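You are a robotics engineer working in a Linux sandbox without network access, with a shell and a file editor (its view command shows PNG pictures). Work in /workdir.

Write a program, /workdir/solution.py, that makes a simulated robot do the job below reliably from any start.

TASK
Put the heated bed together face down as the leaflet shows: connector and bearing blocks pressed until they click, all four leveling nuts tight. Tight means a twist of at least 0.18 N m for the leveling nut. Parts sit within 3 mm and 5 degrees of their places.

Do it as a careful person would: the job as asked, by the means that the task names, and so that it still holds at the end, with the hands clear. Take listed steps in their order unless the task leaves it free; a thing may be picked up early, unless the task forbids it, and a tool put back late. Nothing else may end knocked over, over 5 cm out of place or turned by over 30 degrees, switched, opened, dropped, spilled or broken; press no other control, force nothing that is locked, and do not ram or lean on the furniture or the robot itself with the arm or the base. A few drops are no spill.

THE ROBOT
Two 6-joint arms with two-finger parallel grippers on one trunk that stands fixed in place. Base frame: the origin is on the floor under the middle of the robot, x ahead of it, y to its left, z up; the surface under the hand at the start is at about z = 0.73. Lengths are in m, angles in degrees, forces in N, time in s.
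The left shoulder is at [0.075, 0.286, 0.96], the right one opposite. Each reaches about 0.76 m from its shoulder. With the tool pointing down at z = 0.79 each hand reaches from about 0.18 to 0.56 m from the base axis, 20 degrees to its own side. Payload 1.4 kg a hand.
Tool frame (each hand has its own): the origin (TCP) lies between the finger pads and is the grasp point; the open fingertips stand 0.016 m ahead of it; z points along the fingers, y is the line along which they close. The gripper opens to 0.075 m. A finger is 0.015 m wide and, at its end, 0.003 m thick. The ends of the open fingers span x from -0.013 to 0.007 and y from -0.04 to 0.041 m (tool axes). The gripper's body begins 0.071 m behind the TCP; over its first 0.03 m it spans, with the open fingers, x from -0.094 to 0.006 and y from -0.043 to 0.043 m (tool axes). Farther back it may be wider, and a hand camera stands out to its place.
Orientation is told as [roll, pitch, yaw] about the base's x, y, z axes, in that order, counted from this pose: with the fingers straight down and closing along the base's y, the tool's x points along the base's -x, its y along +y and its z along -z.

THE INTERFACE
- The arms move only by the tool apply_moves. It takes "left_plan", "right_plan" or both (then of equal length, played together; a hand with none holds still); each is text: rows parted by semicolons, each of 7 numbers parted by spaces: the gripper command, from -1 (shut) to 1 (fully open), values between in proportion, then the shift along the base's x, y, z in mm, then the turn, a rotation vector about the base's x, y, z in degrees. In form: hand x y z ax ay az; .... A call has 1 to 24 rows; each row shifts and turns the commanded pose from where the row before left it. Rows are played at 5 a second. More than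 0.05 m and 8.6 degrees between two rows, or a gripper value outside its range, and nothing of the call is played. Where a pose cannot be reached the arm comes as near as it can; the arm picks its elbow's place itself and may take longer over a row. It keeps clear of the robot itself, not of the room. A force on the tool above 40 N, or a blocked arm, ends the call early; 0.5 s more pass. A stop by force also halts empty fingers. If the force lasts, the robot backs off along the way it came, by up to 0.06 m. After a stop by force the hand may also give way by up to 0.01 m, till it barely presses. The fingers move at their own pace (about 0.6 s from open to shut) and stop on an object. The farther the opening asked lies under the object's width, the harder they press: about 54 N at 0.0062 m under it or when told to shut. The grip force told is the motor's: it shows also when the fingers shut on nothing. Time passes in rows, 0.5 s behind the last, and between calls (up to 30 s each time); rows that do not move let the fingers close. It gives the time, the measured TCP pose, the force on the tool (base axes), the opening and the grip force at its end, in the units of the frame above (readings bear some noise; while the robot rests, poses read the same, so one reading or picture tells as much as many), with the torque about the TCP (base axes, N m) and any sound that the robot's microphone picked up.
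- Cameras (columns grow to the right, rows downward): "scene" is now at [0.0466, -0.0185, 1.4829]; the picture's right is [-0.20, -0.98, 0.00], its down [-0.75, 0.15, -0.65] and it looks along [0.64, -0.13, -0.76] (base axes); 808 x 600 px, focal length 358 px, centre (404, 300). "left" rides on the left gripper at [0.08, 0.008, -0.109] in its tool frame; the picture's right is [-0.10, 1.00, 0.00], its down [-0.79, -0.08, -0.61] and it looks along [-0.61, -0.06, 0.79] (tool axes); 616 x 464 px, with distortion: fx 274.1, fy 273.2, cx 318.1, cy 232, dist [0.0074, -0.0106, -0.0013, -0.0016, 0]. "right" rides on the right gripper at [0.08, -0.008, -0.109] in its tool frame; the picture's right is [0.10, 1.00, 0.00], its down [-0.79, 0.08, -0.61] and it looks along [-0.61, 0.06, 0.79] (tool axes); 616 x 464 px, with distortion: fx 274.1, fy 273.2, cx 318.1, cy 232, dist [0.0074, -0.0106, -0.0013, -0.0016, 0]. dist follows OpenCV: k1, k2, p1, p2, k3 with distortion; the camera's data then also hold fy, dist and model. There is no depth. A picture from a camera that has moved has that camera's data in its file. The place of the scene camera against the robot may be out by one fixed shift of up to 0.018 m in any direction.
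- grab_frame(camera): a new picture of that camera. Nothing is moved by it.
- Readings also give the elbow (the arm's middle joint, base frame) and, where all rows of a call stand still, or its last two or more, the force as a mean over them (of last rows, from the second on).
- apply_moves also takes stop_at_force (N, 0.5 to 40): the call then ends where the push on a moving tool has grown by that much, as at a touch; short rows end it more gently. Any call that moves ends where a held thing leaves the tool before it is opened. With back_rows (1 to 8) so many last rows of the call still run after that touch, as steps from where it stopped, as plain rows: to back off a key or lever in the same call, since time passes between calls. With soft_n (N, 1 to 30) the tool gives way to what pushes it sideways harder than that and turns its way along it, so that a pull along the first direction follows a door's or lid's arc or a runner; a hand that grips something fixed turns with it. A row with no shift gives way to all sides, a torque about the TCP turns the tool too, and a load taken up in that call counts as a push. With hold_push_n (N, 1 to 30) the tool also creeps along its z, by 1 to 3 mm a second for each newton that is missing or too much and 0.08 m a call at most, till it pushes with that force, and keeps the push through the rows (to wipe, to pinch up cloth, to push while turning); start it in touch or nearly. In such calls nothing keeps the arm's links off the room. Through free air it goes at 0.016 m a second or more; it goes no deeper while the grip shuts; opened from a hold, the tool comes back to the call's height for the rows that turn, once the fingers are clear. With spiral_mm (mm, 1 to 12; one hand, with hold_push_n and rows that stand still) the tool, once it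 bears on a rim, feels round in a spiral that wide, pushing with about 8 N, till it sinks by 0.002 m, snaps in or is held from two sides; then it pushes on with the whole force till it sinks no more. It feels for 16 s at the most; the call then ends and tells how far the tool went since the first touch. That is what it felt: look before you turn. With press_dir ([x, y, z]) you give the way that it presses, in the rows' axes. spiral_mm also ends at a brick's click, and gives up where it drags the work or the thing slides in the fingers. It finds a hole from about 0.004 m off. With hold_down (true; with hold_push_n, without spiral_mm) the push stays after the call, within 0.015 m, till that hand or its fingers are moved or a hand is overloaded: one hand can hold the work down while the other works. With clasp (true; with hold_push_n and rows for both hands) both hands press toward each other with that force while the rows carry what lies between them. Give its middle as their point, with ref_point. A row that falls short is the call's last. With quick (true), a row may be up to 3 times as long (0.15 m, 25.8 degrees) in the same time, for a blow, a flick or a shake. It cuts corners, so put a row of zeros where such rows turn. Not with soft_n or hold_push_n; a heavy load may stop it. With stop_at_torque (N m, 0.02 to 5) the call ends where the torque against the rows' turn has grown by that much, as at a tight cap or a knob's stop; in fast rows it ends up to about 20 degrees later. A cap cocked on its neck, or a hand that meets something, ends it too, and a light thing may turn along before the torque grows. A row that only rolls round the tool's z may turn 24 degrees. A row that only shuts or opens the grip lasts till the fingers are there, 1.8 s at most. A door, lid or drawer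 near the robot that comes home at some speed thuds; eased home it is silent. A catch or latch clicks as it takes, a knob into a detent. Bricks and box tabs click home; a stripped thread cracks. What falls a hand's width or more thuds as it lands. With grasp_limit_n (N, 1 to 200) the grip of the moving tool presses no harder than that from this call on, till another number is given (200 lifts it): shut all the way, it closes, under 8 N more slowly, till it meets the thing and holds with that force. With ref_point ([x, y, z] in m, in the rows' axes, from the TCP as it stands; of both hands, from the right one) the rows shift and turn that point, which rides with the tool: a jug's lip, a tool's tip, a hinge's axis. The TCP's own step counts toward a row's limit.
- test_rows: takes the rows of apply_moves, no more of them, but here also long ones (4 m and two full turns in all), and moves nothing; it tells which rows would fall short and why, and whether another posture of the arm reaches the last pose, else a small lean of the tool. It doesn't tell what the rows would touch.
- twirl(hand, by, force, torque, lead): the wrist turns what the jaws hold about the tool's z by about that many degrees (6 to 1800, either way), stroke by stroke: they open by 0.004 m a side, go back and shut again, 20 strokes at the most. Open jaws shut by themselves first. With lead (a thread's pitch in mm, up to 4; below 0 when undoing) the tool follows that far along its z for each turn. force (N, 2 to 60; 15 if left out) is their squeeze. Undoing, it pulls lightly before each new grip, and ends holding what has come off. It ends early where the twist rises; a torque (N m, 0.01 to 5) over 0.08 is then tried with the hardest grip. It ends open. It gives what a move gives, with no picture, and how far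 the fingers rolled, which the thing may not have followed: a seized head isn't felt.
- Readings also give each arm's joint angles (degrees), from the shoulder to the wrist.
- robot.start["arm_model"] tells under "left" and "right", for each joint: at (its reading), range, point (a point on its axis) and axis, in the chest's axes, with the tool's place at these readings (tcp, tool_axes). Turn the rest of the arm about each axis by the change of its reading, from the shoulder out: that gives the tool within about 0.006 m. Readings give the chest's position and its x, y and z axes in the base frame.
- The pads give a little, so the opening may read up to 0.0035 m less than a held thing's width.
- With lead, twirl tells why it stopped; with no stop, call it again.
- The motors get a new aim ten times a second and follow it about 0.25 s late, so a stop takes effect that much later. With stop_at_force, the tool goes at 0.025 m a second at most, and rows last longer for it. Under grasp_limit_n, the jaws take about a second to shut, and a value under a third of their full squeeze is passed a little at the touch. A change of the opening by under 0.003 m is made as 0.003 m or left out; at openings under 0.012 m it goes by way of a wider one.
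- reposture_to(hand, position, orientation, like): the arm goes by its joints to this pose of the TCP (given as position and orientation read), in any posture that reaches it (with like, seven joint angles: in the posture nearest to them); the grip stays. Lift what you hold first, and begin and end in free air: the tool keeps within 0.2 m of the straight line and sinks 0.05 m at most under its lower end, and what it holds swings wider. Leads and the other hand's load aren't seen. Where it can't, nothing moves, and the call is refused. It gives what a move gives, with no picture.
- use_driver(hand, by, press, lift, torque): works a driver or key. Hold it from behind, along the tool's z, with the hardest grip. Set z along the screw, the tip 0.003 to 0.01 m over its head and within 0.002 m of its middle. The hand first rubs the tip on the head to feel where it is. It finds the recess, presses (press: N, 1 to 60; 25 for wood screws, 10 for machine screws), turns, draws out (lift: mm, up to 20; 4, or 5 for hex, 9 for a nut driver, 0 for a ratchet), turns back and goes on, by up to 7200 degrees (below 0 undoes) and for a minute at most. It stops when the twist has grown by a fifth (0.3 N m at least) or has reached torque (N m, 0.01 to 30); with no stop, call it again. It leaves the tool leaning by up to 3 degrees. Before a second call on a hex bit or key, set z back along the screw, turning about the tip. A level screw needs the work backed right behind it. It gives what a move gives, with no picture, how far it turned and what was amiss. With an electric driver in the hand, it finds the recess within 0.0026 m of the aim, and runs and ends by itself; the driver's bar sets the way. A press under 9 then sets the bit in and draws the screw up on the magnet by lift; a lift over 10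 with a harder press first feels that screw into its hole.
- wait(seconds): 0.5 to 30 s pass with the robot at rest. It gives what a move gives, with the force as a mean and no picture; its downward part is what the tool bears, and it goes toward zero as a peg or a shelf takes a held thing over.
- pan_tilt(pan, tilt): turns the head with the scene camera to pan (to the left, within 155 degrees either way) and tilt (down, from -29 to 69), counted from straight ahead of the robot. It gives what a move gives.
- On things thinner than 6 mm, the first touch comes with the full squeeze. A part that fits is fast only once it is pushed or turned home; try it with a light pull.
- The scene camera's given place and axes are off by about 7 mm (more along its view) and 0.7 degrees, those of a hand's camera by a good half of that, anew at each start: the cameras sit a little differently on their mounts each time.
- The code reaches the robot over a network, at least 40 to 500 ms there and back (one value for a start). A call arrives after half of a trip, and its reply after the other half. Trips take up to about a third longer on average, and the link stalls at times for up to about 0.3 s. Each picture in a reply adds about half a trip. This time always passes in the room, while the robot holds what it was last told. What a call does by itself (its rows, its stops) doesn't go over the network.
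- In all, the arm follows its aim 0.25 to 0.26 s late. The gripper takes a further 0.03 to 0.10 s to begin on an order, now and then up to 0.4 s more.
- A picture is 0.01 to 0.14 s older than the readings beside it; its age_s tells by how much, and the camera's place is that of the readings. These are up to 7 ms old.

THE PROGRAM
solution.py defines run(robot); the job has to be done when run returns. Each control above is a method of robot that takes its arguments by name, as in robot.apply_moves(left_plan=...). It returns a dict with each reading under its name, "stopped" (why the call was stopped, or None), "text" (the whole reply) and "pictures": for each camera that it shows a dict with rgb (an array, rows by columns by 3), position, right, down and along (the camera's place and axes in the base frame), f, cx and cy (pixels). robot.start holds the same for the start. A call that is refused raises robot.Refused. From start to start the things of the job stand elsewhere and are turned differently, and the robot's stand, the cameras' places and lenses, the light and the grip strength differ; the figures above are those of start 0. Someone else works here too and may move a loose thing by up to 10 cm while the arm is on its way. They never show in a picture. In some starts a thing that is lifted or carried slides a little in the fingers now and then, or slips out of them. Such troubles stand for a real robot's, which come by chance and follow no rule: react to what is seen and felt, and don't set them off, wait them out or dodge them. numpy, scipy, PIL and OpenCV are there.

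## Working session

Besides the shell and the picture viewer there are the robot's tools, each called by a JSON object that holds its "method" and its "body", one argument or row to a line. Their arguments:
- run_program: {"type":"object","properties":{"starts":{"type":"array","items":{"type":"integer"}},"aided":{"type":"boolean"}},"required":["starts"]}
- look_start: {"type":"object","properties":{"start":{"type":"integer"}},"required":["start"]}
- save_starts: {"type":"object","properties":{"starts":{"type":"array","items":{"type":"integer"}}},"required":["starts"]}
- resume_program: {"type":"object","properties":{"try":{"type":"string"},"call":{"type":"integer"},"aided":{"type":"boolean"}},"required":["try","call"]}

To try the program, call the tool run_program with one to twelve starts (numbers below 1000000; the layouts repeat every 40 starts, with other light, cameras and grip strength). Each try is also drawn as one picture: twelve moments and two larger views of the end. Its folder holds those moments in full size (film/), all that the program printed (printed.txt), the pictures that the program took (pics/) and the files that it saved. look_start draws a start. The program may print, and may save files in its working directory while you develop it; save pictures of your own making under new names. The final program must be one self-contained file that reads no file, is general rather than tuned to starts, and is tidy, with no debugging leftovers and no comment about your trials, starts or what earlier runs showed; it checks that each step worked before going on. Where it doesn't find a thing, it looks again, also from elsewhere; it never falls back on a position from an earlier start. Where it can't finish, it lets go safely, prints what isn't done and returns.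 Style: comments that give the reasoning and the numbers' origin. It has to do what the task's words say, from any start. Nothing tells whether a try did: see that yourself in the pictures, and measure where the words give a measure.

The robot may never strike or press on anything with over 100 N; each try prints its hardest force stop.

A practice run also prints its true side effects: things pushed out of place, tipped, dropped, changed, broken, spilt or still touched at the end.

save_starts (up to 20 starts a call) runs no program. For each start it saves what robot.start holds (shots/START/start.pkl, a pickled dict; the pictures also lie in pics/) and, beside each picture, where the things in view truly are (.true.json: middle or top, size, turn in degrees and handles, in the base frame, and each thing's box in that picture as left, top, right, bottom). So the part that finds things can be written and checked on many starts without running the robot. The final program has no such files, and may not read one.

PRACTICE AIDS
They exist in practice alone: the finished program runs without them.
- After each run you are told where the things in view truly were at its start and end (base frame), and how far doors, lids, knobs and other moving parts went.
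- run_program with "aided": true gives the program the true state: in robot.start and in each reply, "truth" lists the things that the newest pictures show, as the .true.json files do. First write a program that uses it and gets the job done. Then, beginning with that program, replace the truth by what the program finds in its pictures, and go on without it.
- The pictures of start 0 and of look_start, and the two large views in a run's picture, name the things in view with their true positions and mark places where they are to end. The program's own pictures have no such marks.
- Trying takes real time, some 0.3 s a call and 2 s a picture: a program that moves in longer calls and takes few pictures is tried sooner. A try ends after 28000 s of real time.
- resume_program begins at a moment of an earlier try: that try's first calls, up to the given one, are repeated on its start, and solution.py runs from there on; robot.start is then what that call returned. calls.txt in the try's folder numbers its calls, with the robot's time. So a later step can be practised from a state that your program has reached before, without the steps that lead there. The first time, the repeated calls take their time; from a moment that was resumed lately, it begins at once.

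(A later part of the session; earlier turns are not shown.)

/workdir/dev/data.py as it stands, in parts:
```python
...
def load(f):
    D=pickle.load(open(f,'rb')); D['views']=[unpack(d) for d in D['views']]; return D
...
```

```bash
cd /workdir; cat src/75_handling.py src/80_fitting.py
```

```text
# ---------------------------------------------------------------------------
# Taking and setting down. Squeezes are in N: a light one first, so that a part is
# centred rather than flipped; a firm one, in which parts do not slide; and the
# hardest, for pressing.
# ---------------------------------------------------------------------------

LIGHT, FIRM, HARDEST = 10, 35, 200
TCP = np.zeros(3)


def grips_it(arm, width):
    """The pads give by up to 3.5 mm; a part that sits askew reads a little wider."""
    return -5 * MM < arm.opening - width < 2.5 * MM


def hover_over(arm, terrain, T, opening, least):
    """Brings the open hand over T, at least that high and with 9 mm of room, which a glide's end needs."""
    heights = least + np.arange(0, 50, 4) * MM
    ways = [shifted(T, height * UP) for height in heights if arm.solve(shifted(T, height * UP), -RESERVE) is not None]
    if not ways:
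        raise Trouble(f"the {arm.side} hand does not reach {T[:3, 3].round(2)}")
    travel(arm, arm.reach(ways[np.minimum(terrain.room(ways, opening), 9 * MM).argmax()]))


def descend(arm, T, room):
    """Straight down to T. A glide may stray by some mm; with less room than that the way is made in pulses."""
    if room > 9 * MM:
        straight(arm, T, free=True)
    else:
        for height in np.arange(-arm.gap(T, TCP)[2], 3 * MM, -5 * MM):
            arm.aim(shifted(T, height * UP), TCP, (max(0.4 * room, MM), rad(3), rad(3)), (-2 * MM, 2 * MM), 4)
    settle(arm, T)


def settle(arm, T):
    arm.aim(T, TCP, (1.2 * MM, rad(2.5), rad(2.5)), (-1 * MM, 1.2 * MM), 5)


class Hold:
    """A part in a hand. seen: its pose in the hand camera's axes, which no error of the arm's model touches."""

    def __init__(self, cell, part, carry, seen):
        self.cell, self.part, self.carry, self.seen = cell, part, carry, seen
        self.arm, self.kind = carry.arm, part.kind
        self.on_tool, self.view = inverse(self.arm.tool()) @ self.arm.camera() @ seen, None

    @property
    def pose(self):
        return self.arm.tool() @ self.on_tool

    @property
    def point(self):
        return self.on_tool[:3, 3]

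    def tool_for(self, T):
        return T @ inverse(self.on_tool)

    def look(self, shift=(0.03, 0.2, 0.3), turn=(0.5, 1, 0.5), slid=False, **options):
        """Measures the part in the fingers, and the plate in the same picture. Gives the part's pose.
        shift, turn: by how much it may have moved: level between the pads, along the closing line, and up.
        slid: it may also have slid or swung much further, as it has been carried or pressed."""
        if not grips_it(self.arm, self.carry.width):
            raise Trouble(f"the {self.kind.name} has slipped out of the fingers")
        view = self.view = self.cell.look(self.arm, [(self.kind.shape, self.pose)], **options)
        sight, expected = Sight(view, self.kind, self.cell.assembly()), view.pose @ self.seen
        closing, pinch = view.tool[:3, 1], apply(expected, self.carry.point)
        level = unit(np.cross(closing, UP))
        axes = np.array([level, closing, np.cross(level, closing)]).T
        lever = apply(expected, self.kind.shape.centre) - pinch
        reaches = (8, 6, 4, 3, 2, 1.5) if max(shift) > 1 else (4, 3, 2, 1.5, 1.5)
        T, score = refine([sight], expected, spread(shift, turn, axes, lever), reaches=reaches)
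        if slid or score < FITS:
            starts = [shifted(turned(expected, rot(closing * swing), pinch), axes[:, 2] * slide)
                      for swing in rad([-14, -7, 0, 7, 14]) for slide in np.arange(-9, 6.1, 0.75) * MM]
            start = max(starts, key=lambda start: sight.match(start, np.zeros((1, 2)))[0])
            other, better = refine([sight], start, spread((0.1, 0.7, 1), (1, 4, 1), axes, lever))
            P('   slid?', score, better, mmdeg(difference(other, T))) if better > score + 0.03 else 0  #D
            if better > 1.3 * score:
                T, score = other, better
        shot(view, self.kind, T, f'{score:.2f} {view.on_plate}')  #D
        P('   look', score, view.on_plate, 'S' * options.get('strained', 0), 'moved', mmdeg(np.kron(np.eye(2), axes.T) @ difference(T, expected)), truth_gap(self.cell, Part(self.kind, T)))  #D
        if score < 0.2:
            raise Trouble(f"the {self.kind.name} does not sit in the fingers as it should")
        self.seen, self.part.pose = inverse(view.pose) @ T, T
        if not options.get("strained"):
            self.on_tool = inverse(self.arm.tool()) @ T
        return T

    def rests_at(self, z):
        """The part was last seen bearing on something of known height. That tells its distance from the camera,
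        which a picture alone tells only to some 2 mm."""
        T, ray = self.part.pose, unit(self.part.centre - self.view.eye)
        slide = ray * np.clip((z - T[2, 3]) / ray[2], -5 * MM, 5 * MM)
        self.part.pose = shifted(T, slide)
        self.seen = inverse(self.view.pose) @ self.part.pose
        self.on_tool = shifted(self.on_tool, self.view.tool[:3, :3].T @ slide)
        P('   depth fix', slide @ ray * 1e3, slide * 1e3)  #D

    def travel(self, tool):
        travel(self.arm, self.arm.reach(tool), apply(self.on_tool, self.kind.shape.corners))

    def lift(self, height):
        """Straight up, or down, by that much."""
        return straight(self.arm, shifted(self.arm.tool(), height * UP), 4 * MM)

    def let_go(self):
        """Opens as far as there is room, and leaves straight upwards. The part has to be entered where it is."""
        opening, _ = Terrain(self.cell.things()).best_opening(self.arm.tool(), self.carry.width)
        self.arm.set_opening(opening)
        self.cell.hold = None
        rise(self.arm, 35 * MM)


def take(cell, part, carry):
    """Picks the part up. It is measured once more from above, as it may have been moved, and from between the
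    fingers, where the camera's own place no longer matters."""
    arm, kind, part.pose = cell.use(carry.arm), part.kind, carry.start
    terrain = Terrain(cell.things())
    opening, room = terrain.best_opening(part.pose @ carry.tool, carry.width)
    arm.set_opening(opening, LIGHT)
    cell.doubtful.append(part)
    tips = hand_points(part.pose @ carry.tool, opening)[:, 2].min()
    hover_over(arm, terrain, part.pose @ carry.tool, opening, highest(kind, part.pose) + 5 * MM - tips)
    for above in (True, False):
        view = cell.look(arm)
        doubt = spread((2, 2, 0.3), (0.5, 0.5, 3)) if above else spread((1.5, 1.5, 0.1), (0.3, 0.3, 2))
        T, score = refine([Sight(view, kind, cell.assembly())], part.pose, doubt, reaches=(6, 4, 3, 2, 1.5))
        P('  take', kind.name, score, mmdeg(difference(T, part.pose)), view.on_plate, 'open', opening * 1e3, 'room', room * 1e3, 'gap', mmdeg(arm.gap(T @ carry.tool, TCP)), truth_gap(cell, Part(kind, T))); shot(view, kind, T, f'take {score:.2f}')  #D
        if above and score < FITS:
            raise Trouble(f"the {kind.name} is no longer where it was")
        if score > 0.3:
            part.pose = T
        if above:
            descend(arm, part.pose @ carry.tool, room)
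    settle(arm, part.pose @ carry.tool)
    arm.set_opening(0)
    arm.set_opening(0, FIRM)
    P('  shut', arm.opening * 1e3, carry.width * 1e3, arm.reading('grip_force'))  #D
    if not grips_it(arm, carry.width):
        arm.set_opening(opening)
        raise Trouble(f"the fingers did not get hold of the {kind.name}")
    cell.loose.remove(part)
    hold = cell.hold = Hold(cell, part, carry, inverse(arm.camera()) @ part.pose)
    hold.look((0.1, 2.5, 0.5), (2, 1, 3))
    rise(arm, 25 * MM)
    return hold


def set_down(hold, goal):
    """Sets the part down at that pose, with the hand as it was planned, and makes sure how it came to lie."""
    cell, arm, kind = hold.cell, hold.arm, hold.kind
    tool = goal @ hold.carry.tool
    hold.travel(shifted(tool, 20 * MM * UP))
    with contextlib.suppress(Trouble):  # however it sits, this is the way to put it right
        hold.look(slid=True)
    tool = shifted(tool, max(lowest(kind, goal) - lowest(kind, tool @ hold.on_tool), -2 * MM) * UP)
    straight(arm, shifted(tool, 6 * MM * UP), 5 * MM)
    arm.aim(tool, hold.point, (3 * MM, rad(2), rad(8)), (1.5 * MM, 6 * MM), 4)
    arm.lower(3 * MM - arm.gap(tool, hold.point)[2], hold.point)
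    P('  set', mmdeg(difference(hold.pose, goal)))  #D
    hold.part.pose = hold.pose
    cell.loose.append(hold.part)
    cell.doubtful.append(hold.part)
    hold.let_go()
    cell.loose.remove(hold.part)
    part = examine(cell, kind, hold.part.centre, thorough=True)
    if part is None:
        raise Trouble(f"the {kind.name} is not where it was set down")
    return part


# ---------------------------------------------------------------------------
# Putting a part on. The holes are at most half a mm wider than their pegs, and
# cameras and pulses are good to about one; the pegs' round tips and a search
# make up the rest.
# ---------------------------------------------------------------------------

# Where to try, in steps along and across the camera's line of sight. A single picture tells least along it.
SEARCH = [(0, 0), (0, 0), (1, 0), (-1, 0), (0.5, 0.8), (0.5, -0.8), (-0.5, 0.8), (-0.5, -0.8), (2, 0), (-2, 0), (0, 0)]


class Fit:
    """How a part meets a peg or socket, in mm and degrees. entry: how high over its seat. deep: by how much it
    has sunk from there once it has found the way. pitch: the step of the search. within: the allowed miss across,
    in lean and in turn. twist: of the wobble. finish: what takes it on from there, and tells whether that worked."""

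    def __init__(self, entry, deep, pitch, within, twist=0, finish=None):
        self.entry, self.deep, self.pitch, self.twist, self.finish = entry * MM, deep * MM, pitch * MM, rad(twist), finish
        self.within = np.array([within[0] * MM, *rad(within[1:])])


def off_seat(hold, seat, **options):
    """Looks how far the part, which bears on the assembly, is from its seat."""
    hold.cell.gauge.loosen(0.4 * MM, rad(0.2))
    at = difference(hold.look(strained=True, at_plate=True, **options), hold.cell.plate @ seat)
    P('  at', sighted(hold, at), 'read', sighted(hold, difference(hold.pose, hold.cell.plate @ seat))[:3], hold.arm.reading('force'))  #D
    return at


def line_up(hold, seat, fit, offset):
    """Brings the part to where the shoulder alone lowers it onto the entry, or to that offset from it, by turns
    looking and pulsing. Gives the pose that it will have there."""
    cell, arm = hold.cell, hold.arm
    for left in range(3, -1, -1):
        hold.look(at_plate=True)
        if hold.view.on_plate is None and not left:
            raise Trouble("the bed plate is no longer where it was")
        along = unit((hold.pose[:3, 3] - hold.view.eye) * (1, 1, 0))
        target = shifted(cell.plate @ seat, offset[0] * along + offset[1] * np.cross(UP, along) + fit.entry * UP)
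        shoulder, gap = arm.levers(hold.point)[:, 1], difference(target, hold.pose)
        miss = shoulder * gap[2] / shoulder[2] - gap
        near = (np.array([norm(miss[:2]), norm(miss[3:5]), abs(miss[5])]) < 1.3 * fit.within).all()
        if not left or (near and -8 * MM < gap[2] < 0 and hold.view.on_plate is not None):
            P('  try', offset * 1e3, 'looks', 4 - left, 'miss', sighted(hold, miss), 'height', -gap[2] * 1e3)  #D
            return target
        arm.aim(hold.tool_for(target), hold.point, fit.within, (1.5 * MM, 6 * MM))


def start_on(hold, seat, fit):
    """Lowers the part, which hangs over its seat on the plate, here and there until it goes on."""
    arm, measured = hold.arm, False
    for offset in np.array(SEARCH) * fit.pitch:
        entry = (hold.cell.plate @ seat)[2, 3] + fit.entry
        hold.lift(entry + 5 * MM - hold.pose[2, 3])
        if arm.adrift:
            arm.anchor(arm.q)
        line_up(hold, seat, fit, offset)
        command = arm.lower(hold.pose[2, 3] - entry + fit.deep + 7 * MM, hold.point)  # presses with 3 to 5 N
        for size in rad([1.2, 2.5]):
            if hold.pose[2, 3] > entry - fit.deep - 2 * MM:
                arm.wobble(command, size, fit.twist + size / 2)
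        at = off_seat(hold, seat)
        if at[2] < fit.entry - fit.deep and norm(at[:2]) < 5 * MM:
            if not fit.finish or fit.finish(hold, seat):
                return
        elif not measured and norm(at[:2]) < 5 * MM:
            hold.rests_at(entry)
            measured = True
    raise Trouble(f"the {hold.kind.name} does not go on")


def slide_home(hold, seat):
    """Down the stud, 12 mm at a time, and at last 4 mm more than is left, which presses with about 2 N."""
    height = hold.part.pose[2, 3] - (hold.cell.plate @ seat)[2, 3]
    for _ in range(4):
        last = height < 14 * MM
        hold.lift(-height - 4 * MM if last else -12 * MM)
        height = off_seat(hold, seat, slid=True)[2]
        if last and height < 2.5 * MM:
            return True
    return False


def press(arm, point):
    """Bears straight down at a point of the tool, harder and harder until there is a snap. True if there was one.
    Beyond some 30 N the robot takes the arm for blocked, and ends the push by itself."""
    start, heard, command = arm.q, len(arm.sounds), arm.q
    for force in range(8, 44, 7):
        command = start + arm.strain(force, point)
        going = arm.play([start + arm.strain(force - 3, point), command, command])
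        P('  press', force, going, arm.reading('force'), deg(arm.q - start), arm.sounds[heard:])  #D
        if not going or arm.sounds[heard:]:
            break
    if not arm.adrift:
        arm.play([arm.q + share * (command - arm.q) for share in (0.6, 0.3, 0)])
    return bool({"snap", "click"} & set(arm.sounds[heard:]))


def press_home(hold, seat):
    hold.arm.set_opening(0, HARDEST)
    snapped = press(hold.arm, hold.point)
    if snapped:
        return True
    hold.arm.set_opening(0, FIRM)
    off_seat(hold, seat, slid=True)
    return False


def put_on(hold, seat, fits):
    """Carries the part to its seat on the plate, puts it on and lets go. Gives its entry among the mounted."""
    cell, arm = hold.cell, hold.arm
    hold.travel(hold.tool_for(shifted(cell.plate @ seat, (fits[0].entry + 20 * MM) * UP)))
    hold.look(slid=True, at_plate=True)
    if hold.view.on_plate is None:
        cell.gauge.loosen(2 * MM, rad(1))
    straight(arm, hold.tool_for(shifted(cell.plate @ seat, (fits[0].entry + 12 * MM) * UP)), 5 * MM, free=True)
    for fit in fits:
        start_on(hold, seat, fit)
    part = Part(hold.kind, seat)
    cell.mounted.append(part)
    hold.let_go()
    cell.gauge.loosen(1 * MM, rad(0.5))
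    return part


def in_place(cell, part, views=()):
    """Whether a mounted part shows at its seat, within the 3 mm and 5 degrees of the task, in one of these
    pictures or else in one of two more."""
    views, kind = list(views), part.kind
    for i in range(len(views) + 2):
        if i == len(views):
            centre = apply(cell.plate, part.centre)
            views.append(cell.look_at(cell.nearer_arm(centre), centre, views))
        seat = cell.plate @ part.pose
        sight = Sight(views[i], kind, cell.assembly(but=part))
        T, score = refine([sight], seat, spread((0.5, 0.5, 2), (1.5, 1.5, 2)), reaches=(5, 4, 3, 2, 1.5))
        off = difference(T, seat)
        P('  in place?', kind.name, score, mmdeg(off), views[i].on_plate, truth_gap(cell, Part(kind, seat))); shot(views[i], kind, T, f'in {score:.2f}')  #D
        if score > FITS and norm(off[:3]) < 2.5 * MM and norm(off[3:6 if kind.period else 5]) < rad(4):
            return True
    return False
```

```bash
cd /workdir; cat src/85_nuts.py src/88_near.py src/90_job.py; cat dev/tools.py dev/full.py dev/u3.py build.py
```

```text
# ---------------------------------------------------------------------------
# The nuts: six turns of 0.8 mm, then tight. The tool's roll axis passes 44 mm
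# beside the fingertips, so a turn of the upright hand takes the whole arm along,
# whose friction drags the plate about. Tilted by 15 degrees, the wrist stays over
# the nut, and only its soft joints move.
# ---------------------------------------------------------------------------

NUT_WIDTH, STROKE_OPENING, THREAD_LENGTH = 38 * MM, 48 * MM, 5 * MM
TIGHT = 0.30  # N m over the wrist's own friction; the task asks 0.18, and the reading is good to about 0.05


def turn_about(arm, centre, angle, drop, **options):
    """Turns the tool about the vertical through the centre, lowering it at once by drop, as far as the arm
    reaches. Gives the angle that it tried, and whether it ran through."""
    start, way = arm.tool(), [arm.q]
    for t in eased(int(abs(angle) / rad(6.7)) + 1):
        q = arm.solve(shifted(turned(start, rot_z(angle * t), centre), -drop * min(1, 4 * t) * UP), -RESERVE)
        if q is None:
            break
        way.append(q)
    return arm.glide(way[1:] or way, **options)


def start_thread(hold, seat):
    """A first turn in the grip that carried the nut, so that it stays on the stud's tip when that opens."""
    arm, centre = hold.arm, (hold.cell.plate @ seat)[:3, 3]
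    turns = -rad(np.arange(0, 46, 5))
    rooms = Terrain(hold.cell.things()).room([turned(arm.tool(), rot_z(a), centre) for a in turns], NUT_WIDTH)
    turn_about(arm, centre, turns[max(np.cumprod(rooms > MM).sum() - 1, 0)], 3 * MM)
    return True


class Spanner:
    """A hand that works a mounted nut by strokes, each from the azimuth first down to last."""

    def __init__(self, cell, nut):
        self.cell, self.nut, self.terrain = cell, nut, Terrain(cell.things())
        best = (np.inf,)
        for arm, tilt in itertools.product(cell.arms.values(), rad([12, 17, 22, 27, 33])):
            azimuths = bearing(arm, self.seat) + rad(np.arange(-150, 151, 5))
            tools = np.array([self.tool(azimuth, tilt, 0) for azimuth in azimuths])
            room = self.terrain.room(tools, STROKE_OPENING)
            costs = np.where(room > 1.5 * MM, posture_costs(arm, tools) + 2 * np.exp(-room / (3 * MM)), np.inf)
            for last, n in itertools.product(range(len(costs)), range(6, 38, 2)):
                if last + n < len(costs):
                    cost = costs[last:last + n + 1].max() + 60 / n + ((tilt - rad(16)) / rad(12)) ** 2
                    best = min(best, (cost, arm, tilt, azimuths[last + n], azimuths[last]), key=lambda b: b[0])
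        if not np.isfinite(best[0]):
            raise Trouble("no hand has room to turn the leveling nut")
        _, self.arm, self.tilt, self.first, self.last = best
        self.friction = []  # the twist that was read at the ends of free strokes
        P('  spanner', self.arm.side, best[0], 'tilt', deg(self.tilt), 'az', deg(self.first - bearing(self.arm, self.seat)), deg(self.last - bearing(self.arm, self.seat)))  #D

    @property
    def seat(self):
        return apply(self.cell.plate, self.nut.pose[:3, 3])

    def tool(self, azimuth, tilt=None, height=None):
        """The fingertips reach 3.5 mm past the middle of the nut's rim, and a little less far the more the hand is
        tilted, which keeps their corners off the carriage."""
        tilt, height = tilt or self.tilt, self.nut.raised if height is None else height
        R = tool_axes(azimuth, tilt)
        return pose(R, self.seat + (height + 7.7 * MM + max(tilt - rad(17), 0) * 8 * MM) * UP - 12.5 * MM * R[:, 2])

    def azimuth(self):
        ahead = heading(self.arm.tool() @ pose(POINTING_DOWN))
        middle = (self.first + self.last) / 2
        return middle + (ahead - middle + np.pi) % (2 * np.pi) - np.pi

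    def look(self):
        """Measures the plate, which a stroke may have pushed, and how high the nut still is."""
        cell, nut = self.cell, self.nut
        cell.gauge.loosen(1.5 * MM, rad(1.5))
        view = cell.look(self.arm, at_plate=True)
        seat = cell.plate @ nut.pose
        sight = Sight(view, NUT, cell.assembly(but=nut))
        T, score = refine([sight], shifted(seat, nut.raised * UP), spread((0.3, 0.3, 1), 0.5), reaches=(6, 4, 3, 2, 1.5))
        P('  nut', self.arm.reply['time'], score, view.on_plate, mmdeg(difference(T, seat)), 'gap', mmdeg(self.arm.gap(self.tool(self.azimuth()), TCP))[:3], truth_gap(cell, Part(NUT, seat))); shot(view, NUT, T, f'{score:.2f} {view.on_plate}')  #D
        if view.on_plate is None or score < 0.25:
            raise Trouble("the leveling nut or the plate is not where it should be")
        nut.raised = float(np.clip(T[2, 3] - seat[2, 3], 0, THREAD_LENGTH + MM))

    def approach(self, azimuth):
        self.cell.use(self.arm).set_opening(STROKE_OPENING, 12)
        hover_over(self.arm, self.terrain, self.tool(azimuth), STROKE_OPENING, 14 * MM)
        self.look()
        descend(self.arm, self.tool(azimuth), 4 * MM)

    def stroke(self):
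        """Goes back open, then turns the nut on in a light grip. False if it met resistance."""
        arm, start = self.arm, self.azimuth()
        shares = eased(int(abs(self.first - start) / rad(7)) + 1)
        arm.glide([arm.reach(self.tool(start + (self.first - start) * t)) for t in shares])
        self.look()
        arm.aim(self.tool(self.first), TCP, (2 * MM, rad(3), rad(15)), (-1 * MM, 1.5 * MM), 3)
        arm.set_opening(0)
        if not grips_it(arm, NUT_WIDTH):
            raise Trouble("the fingers did not get hold of the leveling nut")
        free = turn_about(arm, self.seat, self.last - self.azimuth(), 1.5 * MM, stop_at_torque=0.12)
        P('  stroke', free, deg(self.azimuth() - self.last), arm.reading('force'), arm.reading('wrist_torque'))  #D
        if free:
            self.friction.append(arm.reading("wrist_torque")[2])
        arm.set_opening(STROKE_OPENING)
        return free

    def tighten(self):
        """Turns on by 2 degrees at a time, bearing down with 10 N so that the plate does not turn along, until
        the twist is enough. False if the stroke ends first."""
        arm, friction = self.arm, np.clip(np.median(self.friction or [0.1]), 0.04, 0.12)
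        self.look()
        settle(arm, self.tool(self.azimuth()))
        arm.set_opening(0, FIRM)
        start, tight = arm.tool(), 0
        down = arm.strain(10, apply(inverse(start), self.seat))
        for angle in np.arange(rad(6), min(self.azimuth() - self.last, rad(100)) + rad(25), rad(2)):
            q = arm.solve(turned(start, rot_z(-angle), self.seat), -RESERVE)
            if q is None or not arm.play([q + down] * 2) or not grips_it(arm, NUT_WIDTH):
                break
            P('  twist', deg(angle), deg(difference(arm.tool(), start)[5]), arm.reading('force'), arm.reading('wrist_torque'), friction)  #D
            tight += arm.reading("wrist_torque")[2] > friction + TIGHT
            if tight == 2:  # a single reading may be noise
                break
        arm.play([arm.q + down / 2, arm.q])
        arm.set_opening(STROKE_OPENING, 12)
        return tight == 2


def screw_down(cell, nut):
    spanner = Spanner(cell, nut)
    spanner.approach(spanner.first)
    turns = 0
    while turns < 12:  # twice what the thread takes
        turns += (spanner.first - spanner.last) / (2 * np.pi)
        if spanner.stroke():
            continue
        rise(spanner.arm, 20 * MM)
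        spanner.approach(spanner.first)
        if nut.raised < 2 * MM:
            nut.tight = spanner.tighten()
            if nut.tight:
                rise(spanner.arm, 35 * MM)
                cell.gauge.loosen(2 * MM, rad(2))
                return
    raise Trouble("the leveling nut does not get tight")


# ---------------------------------------------------------------------------
# Bringing the plate near. Its studs have to be within 0.53 m of an arm's base for
# the hand to turn about them; if they are not, it is drawn closer on the board.
# ---------------------------------------------------------------------------

PLATE_CORNERS = np.array([(x, y, 0) for x in (-75, 75) for y in (-75, 75)]) * MM
WORK_POINTS = np.array([(x, y, 0) for x, y in (*STUDS, SOCKET)]) * MM


def awkwardness(T):
    """Grows as the studs get too far from the arms or too close to their stand, and as the plate leaves the
    middle, where either arm can bring parts."""
    points = apply(T, WORK_POINTS)
    far = np.min([np.linalg.norm((points - base)[:, :2], axis=1) for base in ARM_BASE.values()], axis=0)
    return (np.logaddexp(0, (far - 0.515) / 0.008) + np.exp((0.33 - points[:, 0]) / 0.015)).sum() + 6 * abs(T[1, 3])


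def swept(cell, goal):
    """The plate's poses on the way to the goal."""
    gap = difference(goal, cell.plate)
    return [moved(cell.plate, gap * t) for t in np.linspace(0, 1, int(norm(gap[:3]) / 0.03) + 3)[1:]]


def in_the_way(cell, goal):
    """The loose parts that the plate comes within 15 mm of; it swings a little as it is drawn."""
    places = [inverse(T) for T in swept(cell, goal)]
    outlines = [(part, apply(part.pose, part.kind.shape.corners)) for part in cell.loose]
    return [part for part, corners in outlines
            if any(np.abs(apply(T, corners)[:, :2]).max(1).min() < 90 * MM for T in places)]


def better_place(cell, stuck):
    """The best pose for the plate on the board, or None if it is not worth moving. stuck: parts that stay."""
    options, now = [], awkwardness(cell.plate)
    for turn, x, y in itertools.product(rad(np.arange(-45, 46, 7.5)), np.arange(-28, 29, 2), np.arange(-8, 9)):
        T = pose(rot_z(turn) @ cell.plate[:3, :3], np.r_[apply(cell.board, (0.01 * x, 0.01 * y, 0))[:2], PLATE_Z])
        if (np.abs(apply(inverse(cell.board) @ T, PLATE_CORNERS)[:, :2]) < BOARD_HALF + 8 * MM).all():
            options.append((awkwardness(T) + 1 + 4 * norm(T[:3, 3] - cell.plate[:3, 3]) + abs(turn), T))
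    best = (now, None)
    for cost, T in sorted(options, key=lambda option: option[0]):
        if cost < best[0]:
            parts = in_the_way(cell, T)
            if not any(part.kind is CARRIAGE or part in stuck for part in parts):
                best = min(best, (cost + 0.7 * len(parts), T), key=lambda b: b[0])
    P('better place', now, best[0], cell.plate[:3, 3] * 1e3, None if best[1] is None else mmdeg(difference(best[1], cell.plate)))  #D
    return best[1]


def drag_plate(cell, goal):
    """Takes the plate by a stud and draws it towards the goal, as far as one grip reaches. A stud in front is
    best, as the plate trails behind it; and its weight is borne best with the fingers closing towards its middle."""
    start, terrain, best = cell.plate, Terrain(cell.things()), (np.inf,)
    gap, axes = difference(goal, start), [tool_axes(*a) for a in itertools.product(rad(range(0, 360, 15)), rad(range(0, 40, 8)))]
    for stud in np.array([(x, y, 19) for x, y in STUDS]) * MM:
        grips = np.array([pose(R, stud - 6 * MM * R[:, 2]) for R in axes])
        outward = unit(stud * (1, 1, 0))
        costs = 1.5 * np.abs(grips[:, :3, 0] @ outward) - 1.5 * unit(gap[:3]) @ start[:3, :3] @ outward
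        costs = np.where(terrain.room(start @ grips, 35 * MM) > 4 * MM, costs, np.inf)
        for arm, share in itertools.product(cell.arms.values(), (1, 0.7, 0.4)):
            postures = [posture_costs(arm, moved(start, gap * share * t) @ grips) for t in (0, 0.5, 1)]
            total = costs + 0.5 * np.max(postures, axis=0) + 8 * (1 - share)
            best = min(best, (total.min(), arm, grips[total.argmin()], share), key=lambda b: b[0])
    if not np.isfinite(best[0]):
        raise Trouble("no hand reaches a stud of the bed plate")
    _, arm, grip, share = best
    P('drag', best[0], arm.side, share, grip[:3, 3] * 1e3, deg(angle_between(grip[:3, 2], -UP)))  #D
    cell.use(arm).set_opening(35 * MM, LIGHT)
    hover_over(arm, terrain, start @ grip, 35 * MM, 30 * MM)
    if cell.look(arm, at_plate=True).on_plate is None:
        raise Trouble("the bed plate is no longer where it was")
    start = cell.plate
    descend(arm, start @ grip, terrain.room([start @ grip], 35 * MM)[0])
    arm.set_opening(0)
    arm.set_opening(0, HARDEST)
    if arm.opening > 2 * MM:
        gap = gap * share + np.r_[9 * MM * unit(gap[:3]), 0, 0, 0]  # by so much the arm yields to the plate's drag
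        n = int(max(norm(gap[:3]) / (5 * MM), abs(gap[5]) / rad(2))) + 2
        way = [shifted(moved(start, gap * t), 3 * MM * (t < 1) * UP) @ grip for t in eased(n)]
        arm.glide([arm.reach(T) for T in way])
        T = arm.tool() @ inverse(grip)
        cell.gauge.plate = pose(rot_z(heading(T)), (*T[:2, 3], PLATE_Z))
    P('  dragged', arm.opening * 1e3, arm.reading('force'), mmdeg(difference(cell.plate, goal)))  #D
    arm.set_opening(35 * MM)
    rise(arm, 35 * MM)
    cell.gauge.loosen(8 * MM, rad(6))
    cell.check_plate()


def bring_near(cell):
    stuck = []
    for _ in range(12):
        goal = better_place(cell, stuck)
        if goal is None:
            return
        parts = in_the_way(cell, goal)
        if not parts:
            drag_plate(cell, goal)
        for part in parts:
            try:
                carry = next_carry(cell, part, reserved=[(PLATE, T) for T in swept(cell, goal)])
            except Trouble:
                stuck.append(part)
                break
            P('===== aside', part.kind.name, carry.cost, carry.arm.side, carry.goal[:3, 3] * 1e3)  #D
            set_down(take(cell, part, carry), carry.goal)


# ---------------------------------------------------------------------------
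# The job, in the leaflet's order.
# ---------------------------------------------------------------------------

class Step:
    """One part and its seat on the plate (mm). lowest: how far below or above that the hand has to have room."""

    def __init__(self, kind, place, fits, lowest=0):
        self.kind, self.seat, self.fits, self.lowest = kind, pose(p=np.array(place) * MM), fits, lowest * MM

    def part(self, cell):
        return next((p for p in cell.mounted if p.kind is self.kind and norm(p.pose[:3, 3] - self.seat[:3, 3]) < MM), None)

    def done(self, cell):
        return self.part(cell) is not None and (self.kind is not NUT or self.part(cell).tight)


# The studs' round tips end 31 mm over the plate, the relief's pin 7 mm, the socket 7.3 mm, the carriage's pins 28 mm.
STEPS = [Step(RELIEF, (*STUDS[0], 0), [Fit(30, 5, 1.6, (0.6, 2, 1.5)), Fit(7, 2.5, 0, (3, 3, 1.2), 3, slide_home)]),
         Step(CONNECTOR, (*SOCKET, 0), [Fit(7.3, 2, 0.7, (0.4, 1.5, 1.2), 1, press_home)], -2),
         Step(SHORT_SPACER, (*STUDS[0], 5), [Fit(25.5, 5, 1.6, (0.6, 2, 30), 0, slide_home)]),
         *(Step(TALL_SPACER, (*stud, 0), [Fit(30.5, 5, 1.6, (0.6, 2, 30), 0, slide_home)]) for stud in STUDS[1:]),
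         Step(CARRIAGE, (0, 0, 18), [Fit(12.5, 4, 1.2, (0.6, 1, 0.5), 0, slide_home)]),
         *(Step(BLOCK, (x, 0, 22), [Fit(6, 2, 1, (0.5, 1.5, 1.5), 1, press_home)], -2) for x in (-22, 22)),
         *(Step(NUT, (*stud, 22), [Fit(8.5, 2.5, 1.6, (0.6, 1.5, 30), 0, start_thread)], 3) for stud in STUDS)]


def choose_carry(cell, step):
    """Of the loose parts of this kind the nearest that can go straight to the seat, else the cheapest."""
    seat, options = cell.plate @ step.seat, []
    goals = twins(step.kind, shifted(seat, step.lowest * UP))
    parts = sorted((p for p in cell.loose if p.kind is step.kind), key=lambda p: norm(p.centre - seat[:3, 3]))
    for part in parts:
        with contextlib.suppress(Trouble):
            options.append((part, next_carry(cell, part, goals)))
            if options[-1][1].final:
                return options[-1]
    if options:
        return min(options, key=lambda option: option[1].cost)
    if not parts:
        raise Trouble(f"no {step.kind.name} is to be found")
    # A neighbour may be in the fingers' way.
    for other in sorted(cell.loose, key=lambda p: norm(p.centre - parts[0].centre))[1:3]:
        with contextlib.suppress(Trouble):
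            around = [(PLATE, pose(p=parts[0].centre))]
            return other, next_carry(cell, other, reserved=around)
    raise Trouble(f"no grip brings the {step.kind.name} to its place")


def mount(cell, step):
    for _ in range(6):
        part, carry = choose_carry(cell, step)
        P('=====', carry.arm.reply['time'], part.kind.name, 'final' * carry.final, 'cost', carry.cost, carry.arm.side, 'from', part.centre * 1e3, deg(angle_between(part.pose[:3, 2], UP)), 'to', carry.goal[:3, 3] * 1e3, deg(angle_between(carry.goal[:3, 2], UP)), 'tilts', *[deg(angle_between((T @ carry.tool)[:3, 2], -UP)) for T in (carry.start, carry.goal)], carry.tool[:3, 3] * 1e3, carry.width * 1e3, deg(carry.arm.joints(carry.goal @ carry.tool)).round())  #D
        planned_on = cell.plate
        hold = take(cell, part, carry)
        if carry.final:
            seat = shifted(inverse(planned_on) @ carry.goal, -step.lowest * UP)
            return put_on(hold, seat, step.fits)
        set_down(hold, carry.goal)
    raise Trouble(f"the {step.kind.name} cannot be got into a grip that suits its place")


def do(cell, step):
    part = step.part(cell)
    if part is None:
        part = mount(cell, step)
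        if step.kind is NUT:
            part.raised = THREAD_LENGTH
        elif not in_place(cell, part, [cell.look(cell.working, at_plate=True)]) and step.kind not in SNAPPING:
            cell.mounted.remove(part)
            raise Trouble(f"the {step.kind.name} did not stay in its place")
    if step.kind is NUT:
        screw_down(cell, part)


SNAPPING = (CONNECTOR, BLOCK)


def free_hand(cell):
    """Gets the working hand clear. What it holds goes back to where it was taken from."""
    arm, hold = cell.working, cell.hold
    if arm is None:
        return
    if hold and grips_it(arm, hold.carry.width):
        rise(arm, 40 * MM)
        set_down(hold, hold.carry.start)
    cell.hold = None
    if arm.grip < -0.9:
        arm.set_opening(arm.opening + 12 * MM)
    rise(arm, 40 * MM)


def take_stock(cell):
    """After a mishap nothing is taken for granted: plate, mounted parts and loose parts are all looked at."""
    free_hand(cell)
    cell.check_plate()
    covered = any(part.kind is CARRIAGE for part in cell.mounted)
    for part in list(cell.mounted):
        held_fast = part.kind in SNAPPING or (part.kind is NUT and part.raised < THREAD_LENGTH / 2)
        if not held_fast and (not covered or part.kind in (CARRIAGE, NUT)):
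            if not in_place(cell, Part(part.kind, shifted(part.pose, part.raised * UP))):
                cell.mounted.remove(part)
    survey(cell)


def assemble(cell):
    """Does whichever step comes first of those not done. A step may fail six times before the job is given up."""
    failures, fresh = collections.Counter(), False
    while True:
        step = next((step for step in STEPS if not step.done(cell)), None)
        try:
            if cell.board is None:
                cell.calibrate()
                survey(cell)
            elif not fresh:
                take_stock(cell)
            fresh = True
            if not cell.mounted:
                bring_near(cell)
            step = next((step for step in STEPS if not step.done(cell)), None)
            if step is None:
                return
            checkpoint(cell, f'{STEPS.index(step):02d}')  #D
            do(cell, step)
        except (Trouble, cell.robot.Refused) as trouble:
            P('TROUBLE', trouble, cell.working and cell.working.reply['time'], where(trouble))  #D
            failures[step] += 1
            if failures[step] > 6:
                raise Trouble(str(trouble)) from trouble
            if cell.working:
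                cell.mishaps.append((cell.working, cell.working.tool()))
            fresh = False


def run(robot):
    cell = Cell(robot)
    try:
        assemble(cell)
    except Trouble as trouble:
        print(f"Stopped, because {trouble}.")
        with contextlib.suppress(Trouble, robot.Refused):
            free_hand(cell)
    for arm in cell.arms.values():
        with contextlib.suppress(Trouble, robot.Refused):
            park(arm)
    left = collections.Counter(step.kind.name for step in STEPS if not step.done(cell))
    print("Not done: " + ", ".join(f"{n} x {name}" for name, n in left.items()) if left else "The heated bed is together.")
# ---- development helpers (not part of the final program)
import pickle,time,os,sys,traceback
np.set_printoptions(precision=1,suppress=True,linewidth=250)
KEY={RELIEF:'relief',CONNECTOR:'connector',SHORT_SPACER:'short',TALL_SPACER:'tall',CARRIAGE:'carriage',BLOCK:'block',NUT:'nut'}
LOG={}; ROBOT=[None]; TRUE={}
def P(*a,file='log'):
    if file not in LOG: LOG[file]=open(file+'.txt','a')
    print(*[round(float(x),2) if isinstance(x,(float,np.floating)) else x for x in a],file=LOG[file],flush=True)
def mmdeg(d): return np.r_[d[:3]*1e3,deg(d[3:])]
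def where(e): return ' '.join(f.name for f in traceback.extract_tb(e.__traceback__))
def crop(v,p,size=.08,out=130):
    w=max(int(size/v.pixel_size(p)),8); c=v.project(p)
    return cv2.resize(cv2.getRectSubPix(v.rgb,(w,w),tuple(np.clip(c,0,[615,463]))),(out,out),interpolation=cv2.INTER_CUBIC).clip(0,255)[...,::-1].astype(np.uint8).copy(),c,out/w
NSHOT=[0]
def shot(v,kind,T,name,size=None,out=260):
    im,c,s=crop(v,apply(T,kind.shape.centre),size or max(.06,kind.shape.radius*2.6),out)
    for u in (Sight(v,kind).edges(T)[1]-c)*s+(out-1)/2: cv2.circle(im,tuple((u*16).round().astype(int)),8,(0,255,255),-1,cv2.LINE_AA,4)
    n=getattr(v,'call',0); NSHOT[0]+=1
    pickle.dump((n,name,kind.name,T,v.pose,getattr(v,'tool',None),getattr(v,'opening',None),getattr(getattr(v,'arm',None),'side',None)),open('looks.pkl','ab'))
    cv2.putText(im,f'{n} {name}',(2,12),0,.45,(255,255,255)); os.makedirs('s',exist_ok=True); cv2.imwrite(f's/{n:04d}_{NSHOT[0]%100:02d}.jpg',im)
def truth_gap(cell,part):
    r=ROBOT[0]; tag=f'#{r.calls}' if r else ''
    tr=[t for t in (r.truth if r else []) if 'size' in t]
    for t in tr:
        if t['name']=='heated bed plate': TRUE['W']=pose(rot_z(rad(t['yaw'])),(*t['centre'][:2],PLATE_Z))
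    tr=[t for t in tr if KEY[part.kind] in t['name']]
    if not tr or 'W' not in TRUE: return tag
    T=TRUE['W']@inverse(cell.plate)@part.pose; c=apply(T,part.kind.shape.centre); t=min(tr,key=lambda t:norm(c-t['centre']))
    per=deg(part.kind.period) or 1
    return f"{tag} TRUE-mine {(t['centre']-c)*1e3} tilt {t['tilt']} yaw {(t['yaw']-deg(heading(T))+per/2)%per-per/2:.0f}"
class Counted:
    def __init__(s,robot): s._r=robot; s.calls=0; s.start=s.start0=robot.start; s.Refused=robot.Refused; s.last=None; s.truth=[]; s.time=0
    def __getattr__(s,n):
        f=getattr(s._r,n)
        def g(**k):
            s.calls+=1; r=s.last=f(**k); s.time=r.get('time',s.time)
            if r.get('pictures') and 'truth' in r: s.truth=r['truth']
            t=[l for l in r['text'].split('\n') if not l.startswith(('left','right','time','chest','head','stops so'))]
            if (t or r['stopped']) and n!='grab_frame': P('TEXT',f'#{s.calls}',r.get('time'),n,t)
            return r
        return g
def named(): return {**{k.name:k for k in KINDS},**{'shape '+k.name:k.shape for k in KINDS},'rails':RAILS}
class Pk(pickle.Pickler):
    def persistent_id(s,o):
        if isinstance(o,Counted): return 'robot'
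        if isinstance(o,(Kind,Shape)): return next((n for n,k in named().items() if k is o),None)
        if isinstance(o,type) and globals().get(o.__name__) is o: return 'class '+o.__name__
    def reducer_override(s,o):
        if globals().get(type(o).__name__) is type(o) and not isinstance(o,type):
            import copyreg; return copyreg._reconstructor,(type(o),object,None),o.__dict__
        return NotImplemented
def save(robot,obj,name):
    with open(f'{name}.pkl','wb') as f: Pk(f).dump((robot.calls,robot.start0,obj))
    P('SAVED',name,'call',robot.calls,'cpu',time.process_time())
def checkpoint(cell,name): save(cell.robot,cell,f'c{name}_{cell.robot.calls}')
def restore(robot,path):
    class U(pickle.Unpickler):
        def persistent_load(s,i):
            if i=='robot': return robot
            if i.startswith('class '): return globals()[i[6:]]
            return named()[i]
    n,st,obj=U(open(path,'rb')).load()
    if robot is not None: robot.calls=n; robot.start=robot.start0=st
    return obj
def sighted(h,d):
    s=unit((h.pose[:3,3]-h.arm.camera()[:3,3])*(1,1,0)); A=np.array([s,np.cross(UP,s),UP]); return mmdeg(np.r_[A@d[:3],A@d[3:]])
def counted(robot):
    snap=Cell.snap
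    def s2(c,arm):
        v=snap(c,arm); v.call=c.robot.calls; return v
    Cell.snap=s2; ROBOT[0]=Counted(robot); return ROBOT[0]
_run=run
class Enough(BaseException): pass
_checkpoint=checkpoint
def checkpoint(cell,name):
    _checkpoint(cell,name)
    if int(name)>=globals().get('UNTIL',99) or cell.robot.time>globals().get('LIMIT',5000): raise Enough
def run(robot):
    try: _run(counted(robot))
    except Enough: print('enough')
    P('END',ROBOT[0].calls,ROBOT[0].time,'cpu',time.process_time())
UNTIL=3; LIMIT=1100
"""build.py final -> solution.py without lines marked #D;  build.py a b -> with them and dev/a.py, dev/b.py appended."""
import sys,glob,re
s=''.join(open(f).read() for f in sorted(glob.glob('/workdir/src/*.py')))
clean=''.join(l for l in s.splitlines(True) if not l.rstrip().endswith('#D'))
open('/workdir/dev/lib.py','w').write(clean)
if sys.argv[1:]==['final']: s=clean
else:
    for d in sys.argv[1:]: s+='\n\n'+open(f'/workdir/dev/{d}.py').read()
compile(s,'solution.py','exec'); compile(clean,'clean','exec'); open('/workdir/solution.py','w').write(s); print('built',len(s.splitlines()),'lines; long:',[i+1 for i,l in enumerate(clean.splitlines()) if len(l)>120])
```

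```bash
cd /workdir; ls runs/025_start8 | head -30; grep -n "=====\|TROUBLE\|TEXT\|SAVED\|in place\|  try\|  at\|press\|depth" runs/025_start8/log.txt | cut -c1-230 | head -120
```

```text
c00_128.pkl
c01_201.pkl
c01_573.pkl
c01_923.pkl
calls.txt
film
film.png
gauge.txt
glides.txt
log.txt
looks.pkl
pics
printed.txt
s
solution.py
25:SAVED c00_128 call 128 cpu 15.37
26:===== 245.8 strain relief final cost 1.94 left from [367.2 243.9 748. ] 0.61 to [478.9  94.8 748. ] 0.0 tilts 11.46 12.0 [22.  20.6 19.2] 16.9 [-26.  61.  62.  49.   3.  28.]
34:  try [0. 0.] looks 2 miss [-0.1 -0.1  0.   0.5  0.6  0.3] height 4.28
36:  at [ 0.8 -0.7 32.8  0.9  1.1 -0.6] read [ 1.  -0.2 31.2] [-0.3, 0.3, 6.6]
37:   depth fix 3.67 [ 2.4  0.1 -2.8]
42:  try [0. 0.] looks 4 miss [-0.1  0.  -0.   2.9  0.7 -0.1] height 3.77
44:  at [-0.4  0.9 19.1  3.5  1.1 -0.1] read [-1.1  1.  19.1] [-1.4, 1.3, 1.2]
47:  try [0. 0.] looks 2 miss [-1.   1.   0.   1.7  3.1  0.2] height 3.63
49:  at [0.6 0.6 0.9 1.6 3.7 0. ] read [0.5 1.6 0. ] [-0.8, 0.3, 2.0]
51:  at [0.5 0.4 0.9 1.8 3.7 0.4] read [ 0.6  1.4 -0.3] [-2.2, 0.8, 4.1]
52:  in place? strain relief 0.79 [-0.1  0.4 -0.   1.6  0.6  0.5] 87 #201 TRUE-mine [ 0.  -0.5  0.5] tilt 0 yaw -2
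53:SAVED c01_201 call 201 cpu 19.14
54:===== 337.0 connector  cost 11.68 left from [409.1 305.8 747. ] 89.96 to [380. 335. 748.] 90.0 tilts 12.04 12.0 [ -0.  -13.7  11.6] 18.0 [ 10.  30. 121.  29.   9.  80.]
63:===== 370.2 connector  cost 8.27 left from [377.9 343.7 747. ] 89.85 to [379.3 -93.7 742.5] 6.0 tilts 35.85 48.0 [ -0.  -13.4  21.9] 18.0 [-48.  42. 115. -22. -11.  -7.]
70:TEXT #237 401.0 apply_moves ['stopped in row 3 (left hand): the force on the tool passed its limit at 40 N (the readings are from after the stop); the commanded pose is now the measured one']
73:===== 410.5 connector final cost 2.23 left from [379.5 -92.1 751.3] 0.24 to [485.1  35.3 746. ] 0.0 tilts 12.24 12.0 [-0.  -2.8 28.2] 18.0 [-31.  61.  60.  51.   3.  32.]
82:  try [0. 0.] looks 3 miss [-0.4 -0.3  0.   0.1 -0.1  0.5] height 1.73
84:  at [ 1.2 -0.7  6.6  0.6 -0.7 -0.9] read [0.9 0.  5.9] [0.0, 1.5, 3.7]
85:   depth fix -0.95 [-0.7  0.1  0.7]
90:  try [0. 0.] looks 4 miss [-0.4 -1.2  0.   0.8 -3.4  0.2] height 5.85
93:  at [ 0.8 -0.5  7.3  1.4 -3.7 -1.1] read [ 0.6 -0.3  7. ] [-1.2, 1.0, 3.4]
98:  try [0.7 0. ] looks 4 miss [-0.3 -0.6  0.   1.  -4.8 -0.6] height 2.86
100:  at [ 0.9 -0.6  7.4  1.1 -5.4 -1.9] read [ 0.5 -0.5  6.5] [-1.5, 2.0, 3.7]
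105:  try [-0.7  0. ] looks 4 miss [-0.5  0.2  0.   0.8 -5.3  0.5] height 3.08
107:  at [ 0.6  0.   7.1  1.  -5.7 -0.9] read [0.7 0.6 6.7] [0.5, 1.9, 4.7]
112:  try [0.3 0.6] looks 4 miss [-0.6  0.3  0.   0.8 -7.4  0. ] height 1.96
114:  at [ 0.6  0.3  7.4  1.2 -7.9 -1.2] read [0.5 1.2 6.5] [-2.1, 2.5, 3.2]
120:  try [ 0.3 -0.6] looks 4 miss [-0.5  0.6  0.   0.1 -8.   0.3] height 2.56
122:  at [ 0.7 -0.1  7.3  0.3 -8.5 -1. ] read [0.3 0.2 6.8] [-1.3, 0.9, 4.2]
128:  try [-0.3  0.6] looks 4 miss [-0.1 -0.5  0.  -0.7 -9.5 -0.5] height 2.19
130:  at [  0.6  -0.4   7.3  -0.5 -10.2  -1.8] read [0.8 0.3 6.3] [-0.9, 0.8, 3.7]
135:  try [-0.3 -0.6] looks 4 miss [  0.3   0.    0.   -1.6 -10.1  -0.3] height 1.71
137:  at [  0.8  -0.7   7.6  -1.1 -10.8  -1.4] read [0.8 0.4 6.3] [-2.1, 2.1, 2.6]
142:TROUBLE the connector does not sit in the fingers as it should 767.3 assemble do mount put_on start_on line_up look
146:  in place? strain relief 0.83 [-0.7 -0.1 -1.  -2.4  1.2  0.5] 136 #560 TRUE-mine [-0.6 -0.1  1.5] tilt 0 yaw 0
153:SAVED c01_573 call 573 cpu 41.04
154:===== 824.2 connector final cost 2.37 left from [375.5 -87.2 751.3] 0.24 to [484.5  45.3 746. ] 0.0 tilts 11.99 12.0 [-2.8  0.  28.2] 12.0 [-31.  60.  61.  54. -13. -53.]
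163:  try [0. 0.] looks 3 miss [-0.1 -0.1  0.  -0.5 -0.  -0.5] height 1.51
165:  at [ 0.7 -0.   6.2 -0.4 -0.9 -1.6] read [-0.4 -0.3  5.1] [-1.1, 0.3, 4.1]
166:   depth fix -1.6 [0.1 1.1 1.1]
169:  try [0. 0.] looks 2 miss [-0.4 -0.1  0.  -0.7 -1.4 -0.5] height 0.28
171:  at [-0.   0.   7.1 -1.  -1.8 -1.4] read [-0.3 -0.5  5.7] [0.7, -0.8, 6.3]
176:  try [0.7 0. ] looks 4 miss [ 0.   0.1  0.  -2.  -2.   0.7] height 6.01
178:  at [ 0.7  0.2  6.5 -2.  -3.  -0.3] read [0.6 0.  6. ] [-1.3, 0.3, 6.2]
183:  try [-0.7  0. ] looks 4 miss [ 0.3 -1.8  0.  -2.2 -0.9 -0.4] height 4.76
185:  at [-0.   0.1  7.  -1.9 -1.6 -1.4] read [-0.6 -0.7  6. ] [2.2, -0.4, 7.2]
190:  try [0.3 0.6] looks 4 miss [ 0.2 -0.1  0.  -2.9 -1.2  0.6] height -0.33
192:  at [ 0.6  0.2  6.1 -3.4 -1.7 -0. ] read [0.2 0.  5. ] [3.7, -2.1, 7.7]
197:  try [ 0.3 -0.6] looks 4 miss [-0.2  0.3  0.  -4.5 -2.  -0.7] height 1.3
199:  at [ 0.5  0.2  6.6 -4.4 -2.1 -1.3] read [-0.4  0.2  5.2] [4.2, -2.2, 8.0]
204:  try [-0.3  0.6] looks 4 miss [ 0.9  0.1  0.  -6.2 -0.   0.3] height 1.19
206:  at [ 0.6  0.2  6.1 -5.6 -0.9 -0.3] read [0.2 0.  4.6] [-2.4, 2.0, 4.5]
211:  try [-0.3 -0.6] looks 4 miss [ 0.9  0.8  0.  -4.3 -1.4 -0.3] height -0.1
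213:  at [ 0.5  0.2  6.6 -4.3 -1.9 -1.4] read [0.2 0.3 5.4] [1.5, -0.2, 4.9]
218:  try [1.4 0. ] looks 4 miss [-0.3  1.4  0.  -5.2 -1.3 -0.1] height 8.0
220:  at [ 1.   4.8  8.4 -4.4 -1.9 -0.3] read [2.7 4.4 6.8] [4.4, -1.0, 8.1]
225:TROUBLE the bed plate is no longer where it was 1208.1 assemble do mount put_on start_on line_up
229:  in place? strain relief 0.76 [-0.4  0.2 -1.1  1.4  1.9 -0.8] 136 #910 TRUE-mine [ 0.6 -0.9  0.5] tilt 0 yaw -1
236:SAVED c01_923 call 923 cpu 50.83
```

```bash
cd /workdir; cat shots/8/*scene*.true.json 2>/dev/null | head -c 5000; ls shots/8 shots/8/pics
```

```text
shots/8:
pics
start.pkl

shots/8/pics:
000_left.json
000_left.png
000_left.true.json
000_right.json
000_right.png
000_right.true.json
000_scene.json
000_scene.png
000_scene.true.json
```

```bash
cd /workdir; python3 -c "
import json
d=json.load(open('shots/8/pics/000_scene.true.json'))
for t in (d if isinstance(d,list) else d.get('things',d)): print(t)
"; cat runs/025_start8/printed.txt | cut -c1-400 | tail -30; ls pics start0 start0/pics
```

```text
{'name': 'heated bed plate', 'centre': [0.455, 0.05, 0.76], 'size': [0.15, 0.15, 0.037], 'yaw': -90.0, 'tilt': 0, 'foot_top_z': [0.742, 0.779], 'box': [371, 260, 442, 322]}
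{'name': 'strain relief', 'centre': [0.362, 0.24, 0.748], 'size': [0.041, 0.046, 0.013], 'yaw': -4.0, 'tilt': 0, 'foot_top_z': [0.742, 0.755], 'box': [310, 304, 333, 325]}
{'name': 'tall bed spacer', 'centre': [0.256, 0.102, 0.739], 'size': [0.016, 0.016, 0.018], 'yaw': -66.0, 'tilt': 0, 'foot_top_z': [0.73, 0.748], 'box': [368, 363, 376, 373]}
{'name': 'tall bed spacer', 'centre': [0.292, 0.153, 0.751], 'size': [0.016, 0.016, 0.018], 'yaw': 81.0, 'tilt': 0, 'foot_top_z': [0.742, 0.76], 'box': [347, 342, 355, 352]}
{'name': 'short bed spacer', 'centre': [0.402, 0.436, 0.736], 'size': [0.016, 0.016, 0.013], 'yaw': 50.0, 'tilt': 0, 'foot_top_z': [0.73, 0.743], 'box': [241, 287, 249, 296]}
{'name': 'tall bed spacer', 'centre': [0.33, 0.187, 0.751], 'size': [0.016, 0.016, 0.018], 'yaw': -173.0, 'tilt': 0, 'foot_top_z': [0.742, 0.76], 'box': [335, 325, 344, 334]}
{'name': 'bed carriage', 'centre': [0.502, 0.265, 0.756], 'size': [0.132, 0.132, 0.01], 'yaw': -90.0, 'tilt': 0, 'foot_top_z': [0.751, 0.761], 'box': [290, 238, 355, 288]}
{'name': 'heater connector', 'centre': [0.403, 0.301, 0.748], 'size': [0.018, 0.012, 0.02], 'yaw': 112.0, 'tilt': 90, 'foot_top_z': [0.742, 0.754], 'box': [294, 290, 303, 301]}
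{'name': 'linear bearing block', 'centre': [0.554, -0.057, 0.754], 'size': [0.026, 0.032, 0.025], 'yaw': 113.0, 'tilt': 0, 'foot_top_z': [0.742, 0.767], 'box': [449, 250, 463, 268]}
{'name': 'linear bearing block', 'centre': [0.348, -0.206, 0.754], 'size': [0.026, 0.032, 0.025], 'yaw': -113.0, 'tilt': 0, 'foot_top_z': [0.742, 0.767], 'box': [509, 334, 529, 354]}
{'name': 'leveling nut', 'centre': [0.504, -0.116, 0.748], 'size': [0.038, 0.038, 0.013], 'yaw': 14.0, 'tilt': 0, 'foot_top_z': [0.742, 0.755], 'box': [471, 272, 487, 287]}
{'name': 'leveling nut', 'centre': [0.493, -0.264, 0.748], 'size': [0.038, 0.038, 0.013], 'yaw': -154.0, 'tilt': 0, 'foot_top_z': [0.742, 0.755], 'box': [533, 283, 551, 299]}
{'name': 'leveling nut', 'centre': [0.291, -0.122, 0.748], 'size': [0.038, 0.038, 0.013], 'yaw': -163.0, 'tilt': 0, 'foot_top_z': [0.742, 0.755], 'box': [469, 355, 488, 374]}
{'name': 'leveling nut', 'centre': [0.583, -0.259, 0.748], 'size': [0.038, 0.038, 0.013], 'yaw': 112.0, 'tilt': 0, 'foot_top_z': [0.742, 0.755], 'box': [529, 253, 546, 267]}
{'name': 'green work board', 'centre': [0.44, 0.05, 0.74], 'size': [0.7, 0.3, 0.021], 'yaw': -90.0, 'tilt': 0, 'foot_top_z': [0.73, 0.751], 'box': [243, 232, 563, 379]}
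{'name': 'orange cloth', 'centre': [0.428, 0.566, 0.748], 'corners': [[0.335, 0.487, 0.744], [0.526, 0.523, 0.757], [0.534, 0.589, 0.731], [0.323, 0.596, 0.752]], 'top_z': 0.783, 'own_corners': [[0.534, 0.589, 0.731], [0.427, 0.596, 0.731], [0.362, 0.496, 0.744], [0.47, 0.621, 0.732]], 'lies_open': 0.25, 'box': [168, 234, 226, 320]}
enough
pics:

start0:
pics

start0/pics:
000_left.json
000_left.png
000_right.json
000_right.png
000_scene.json
000_scene.png
```

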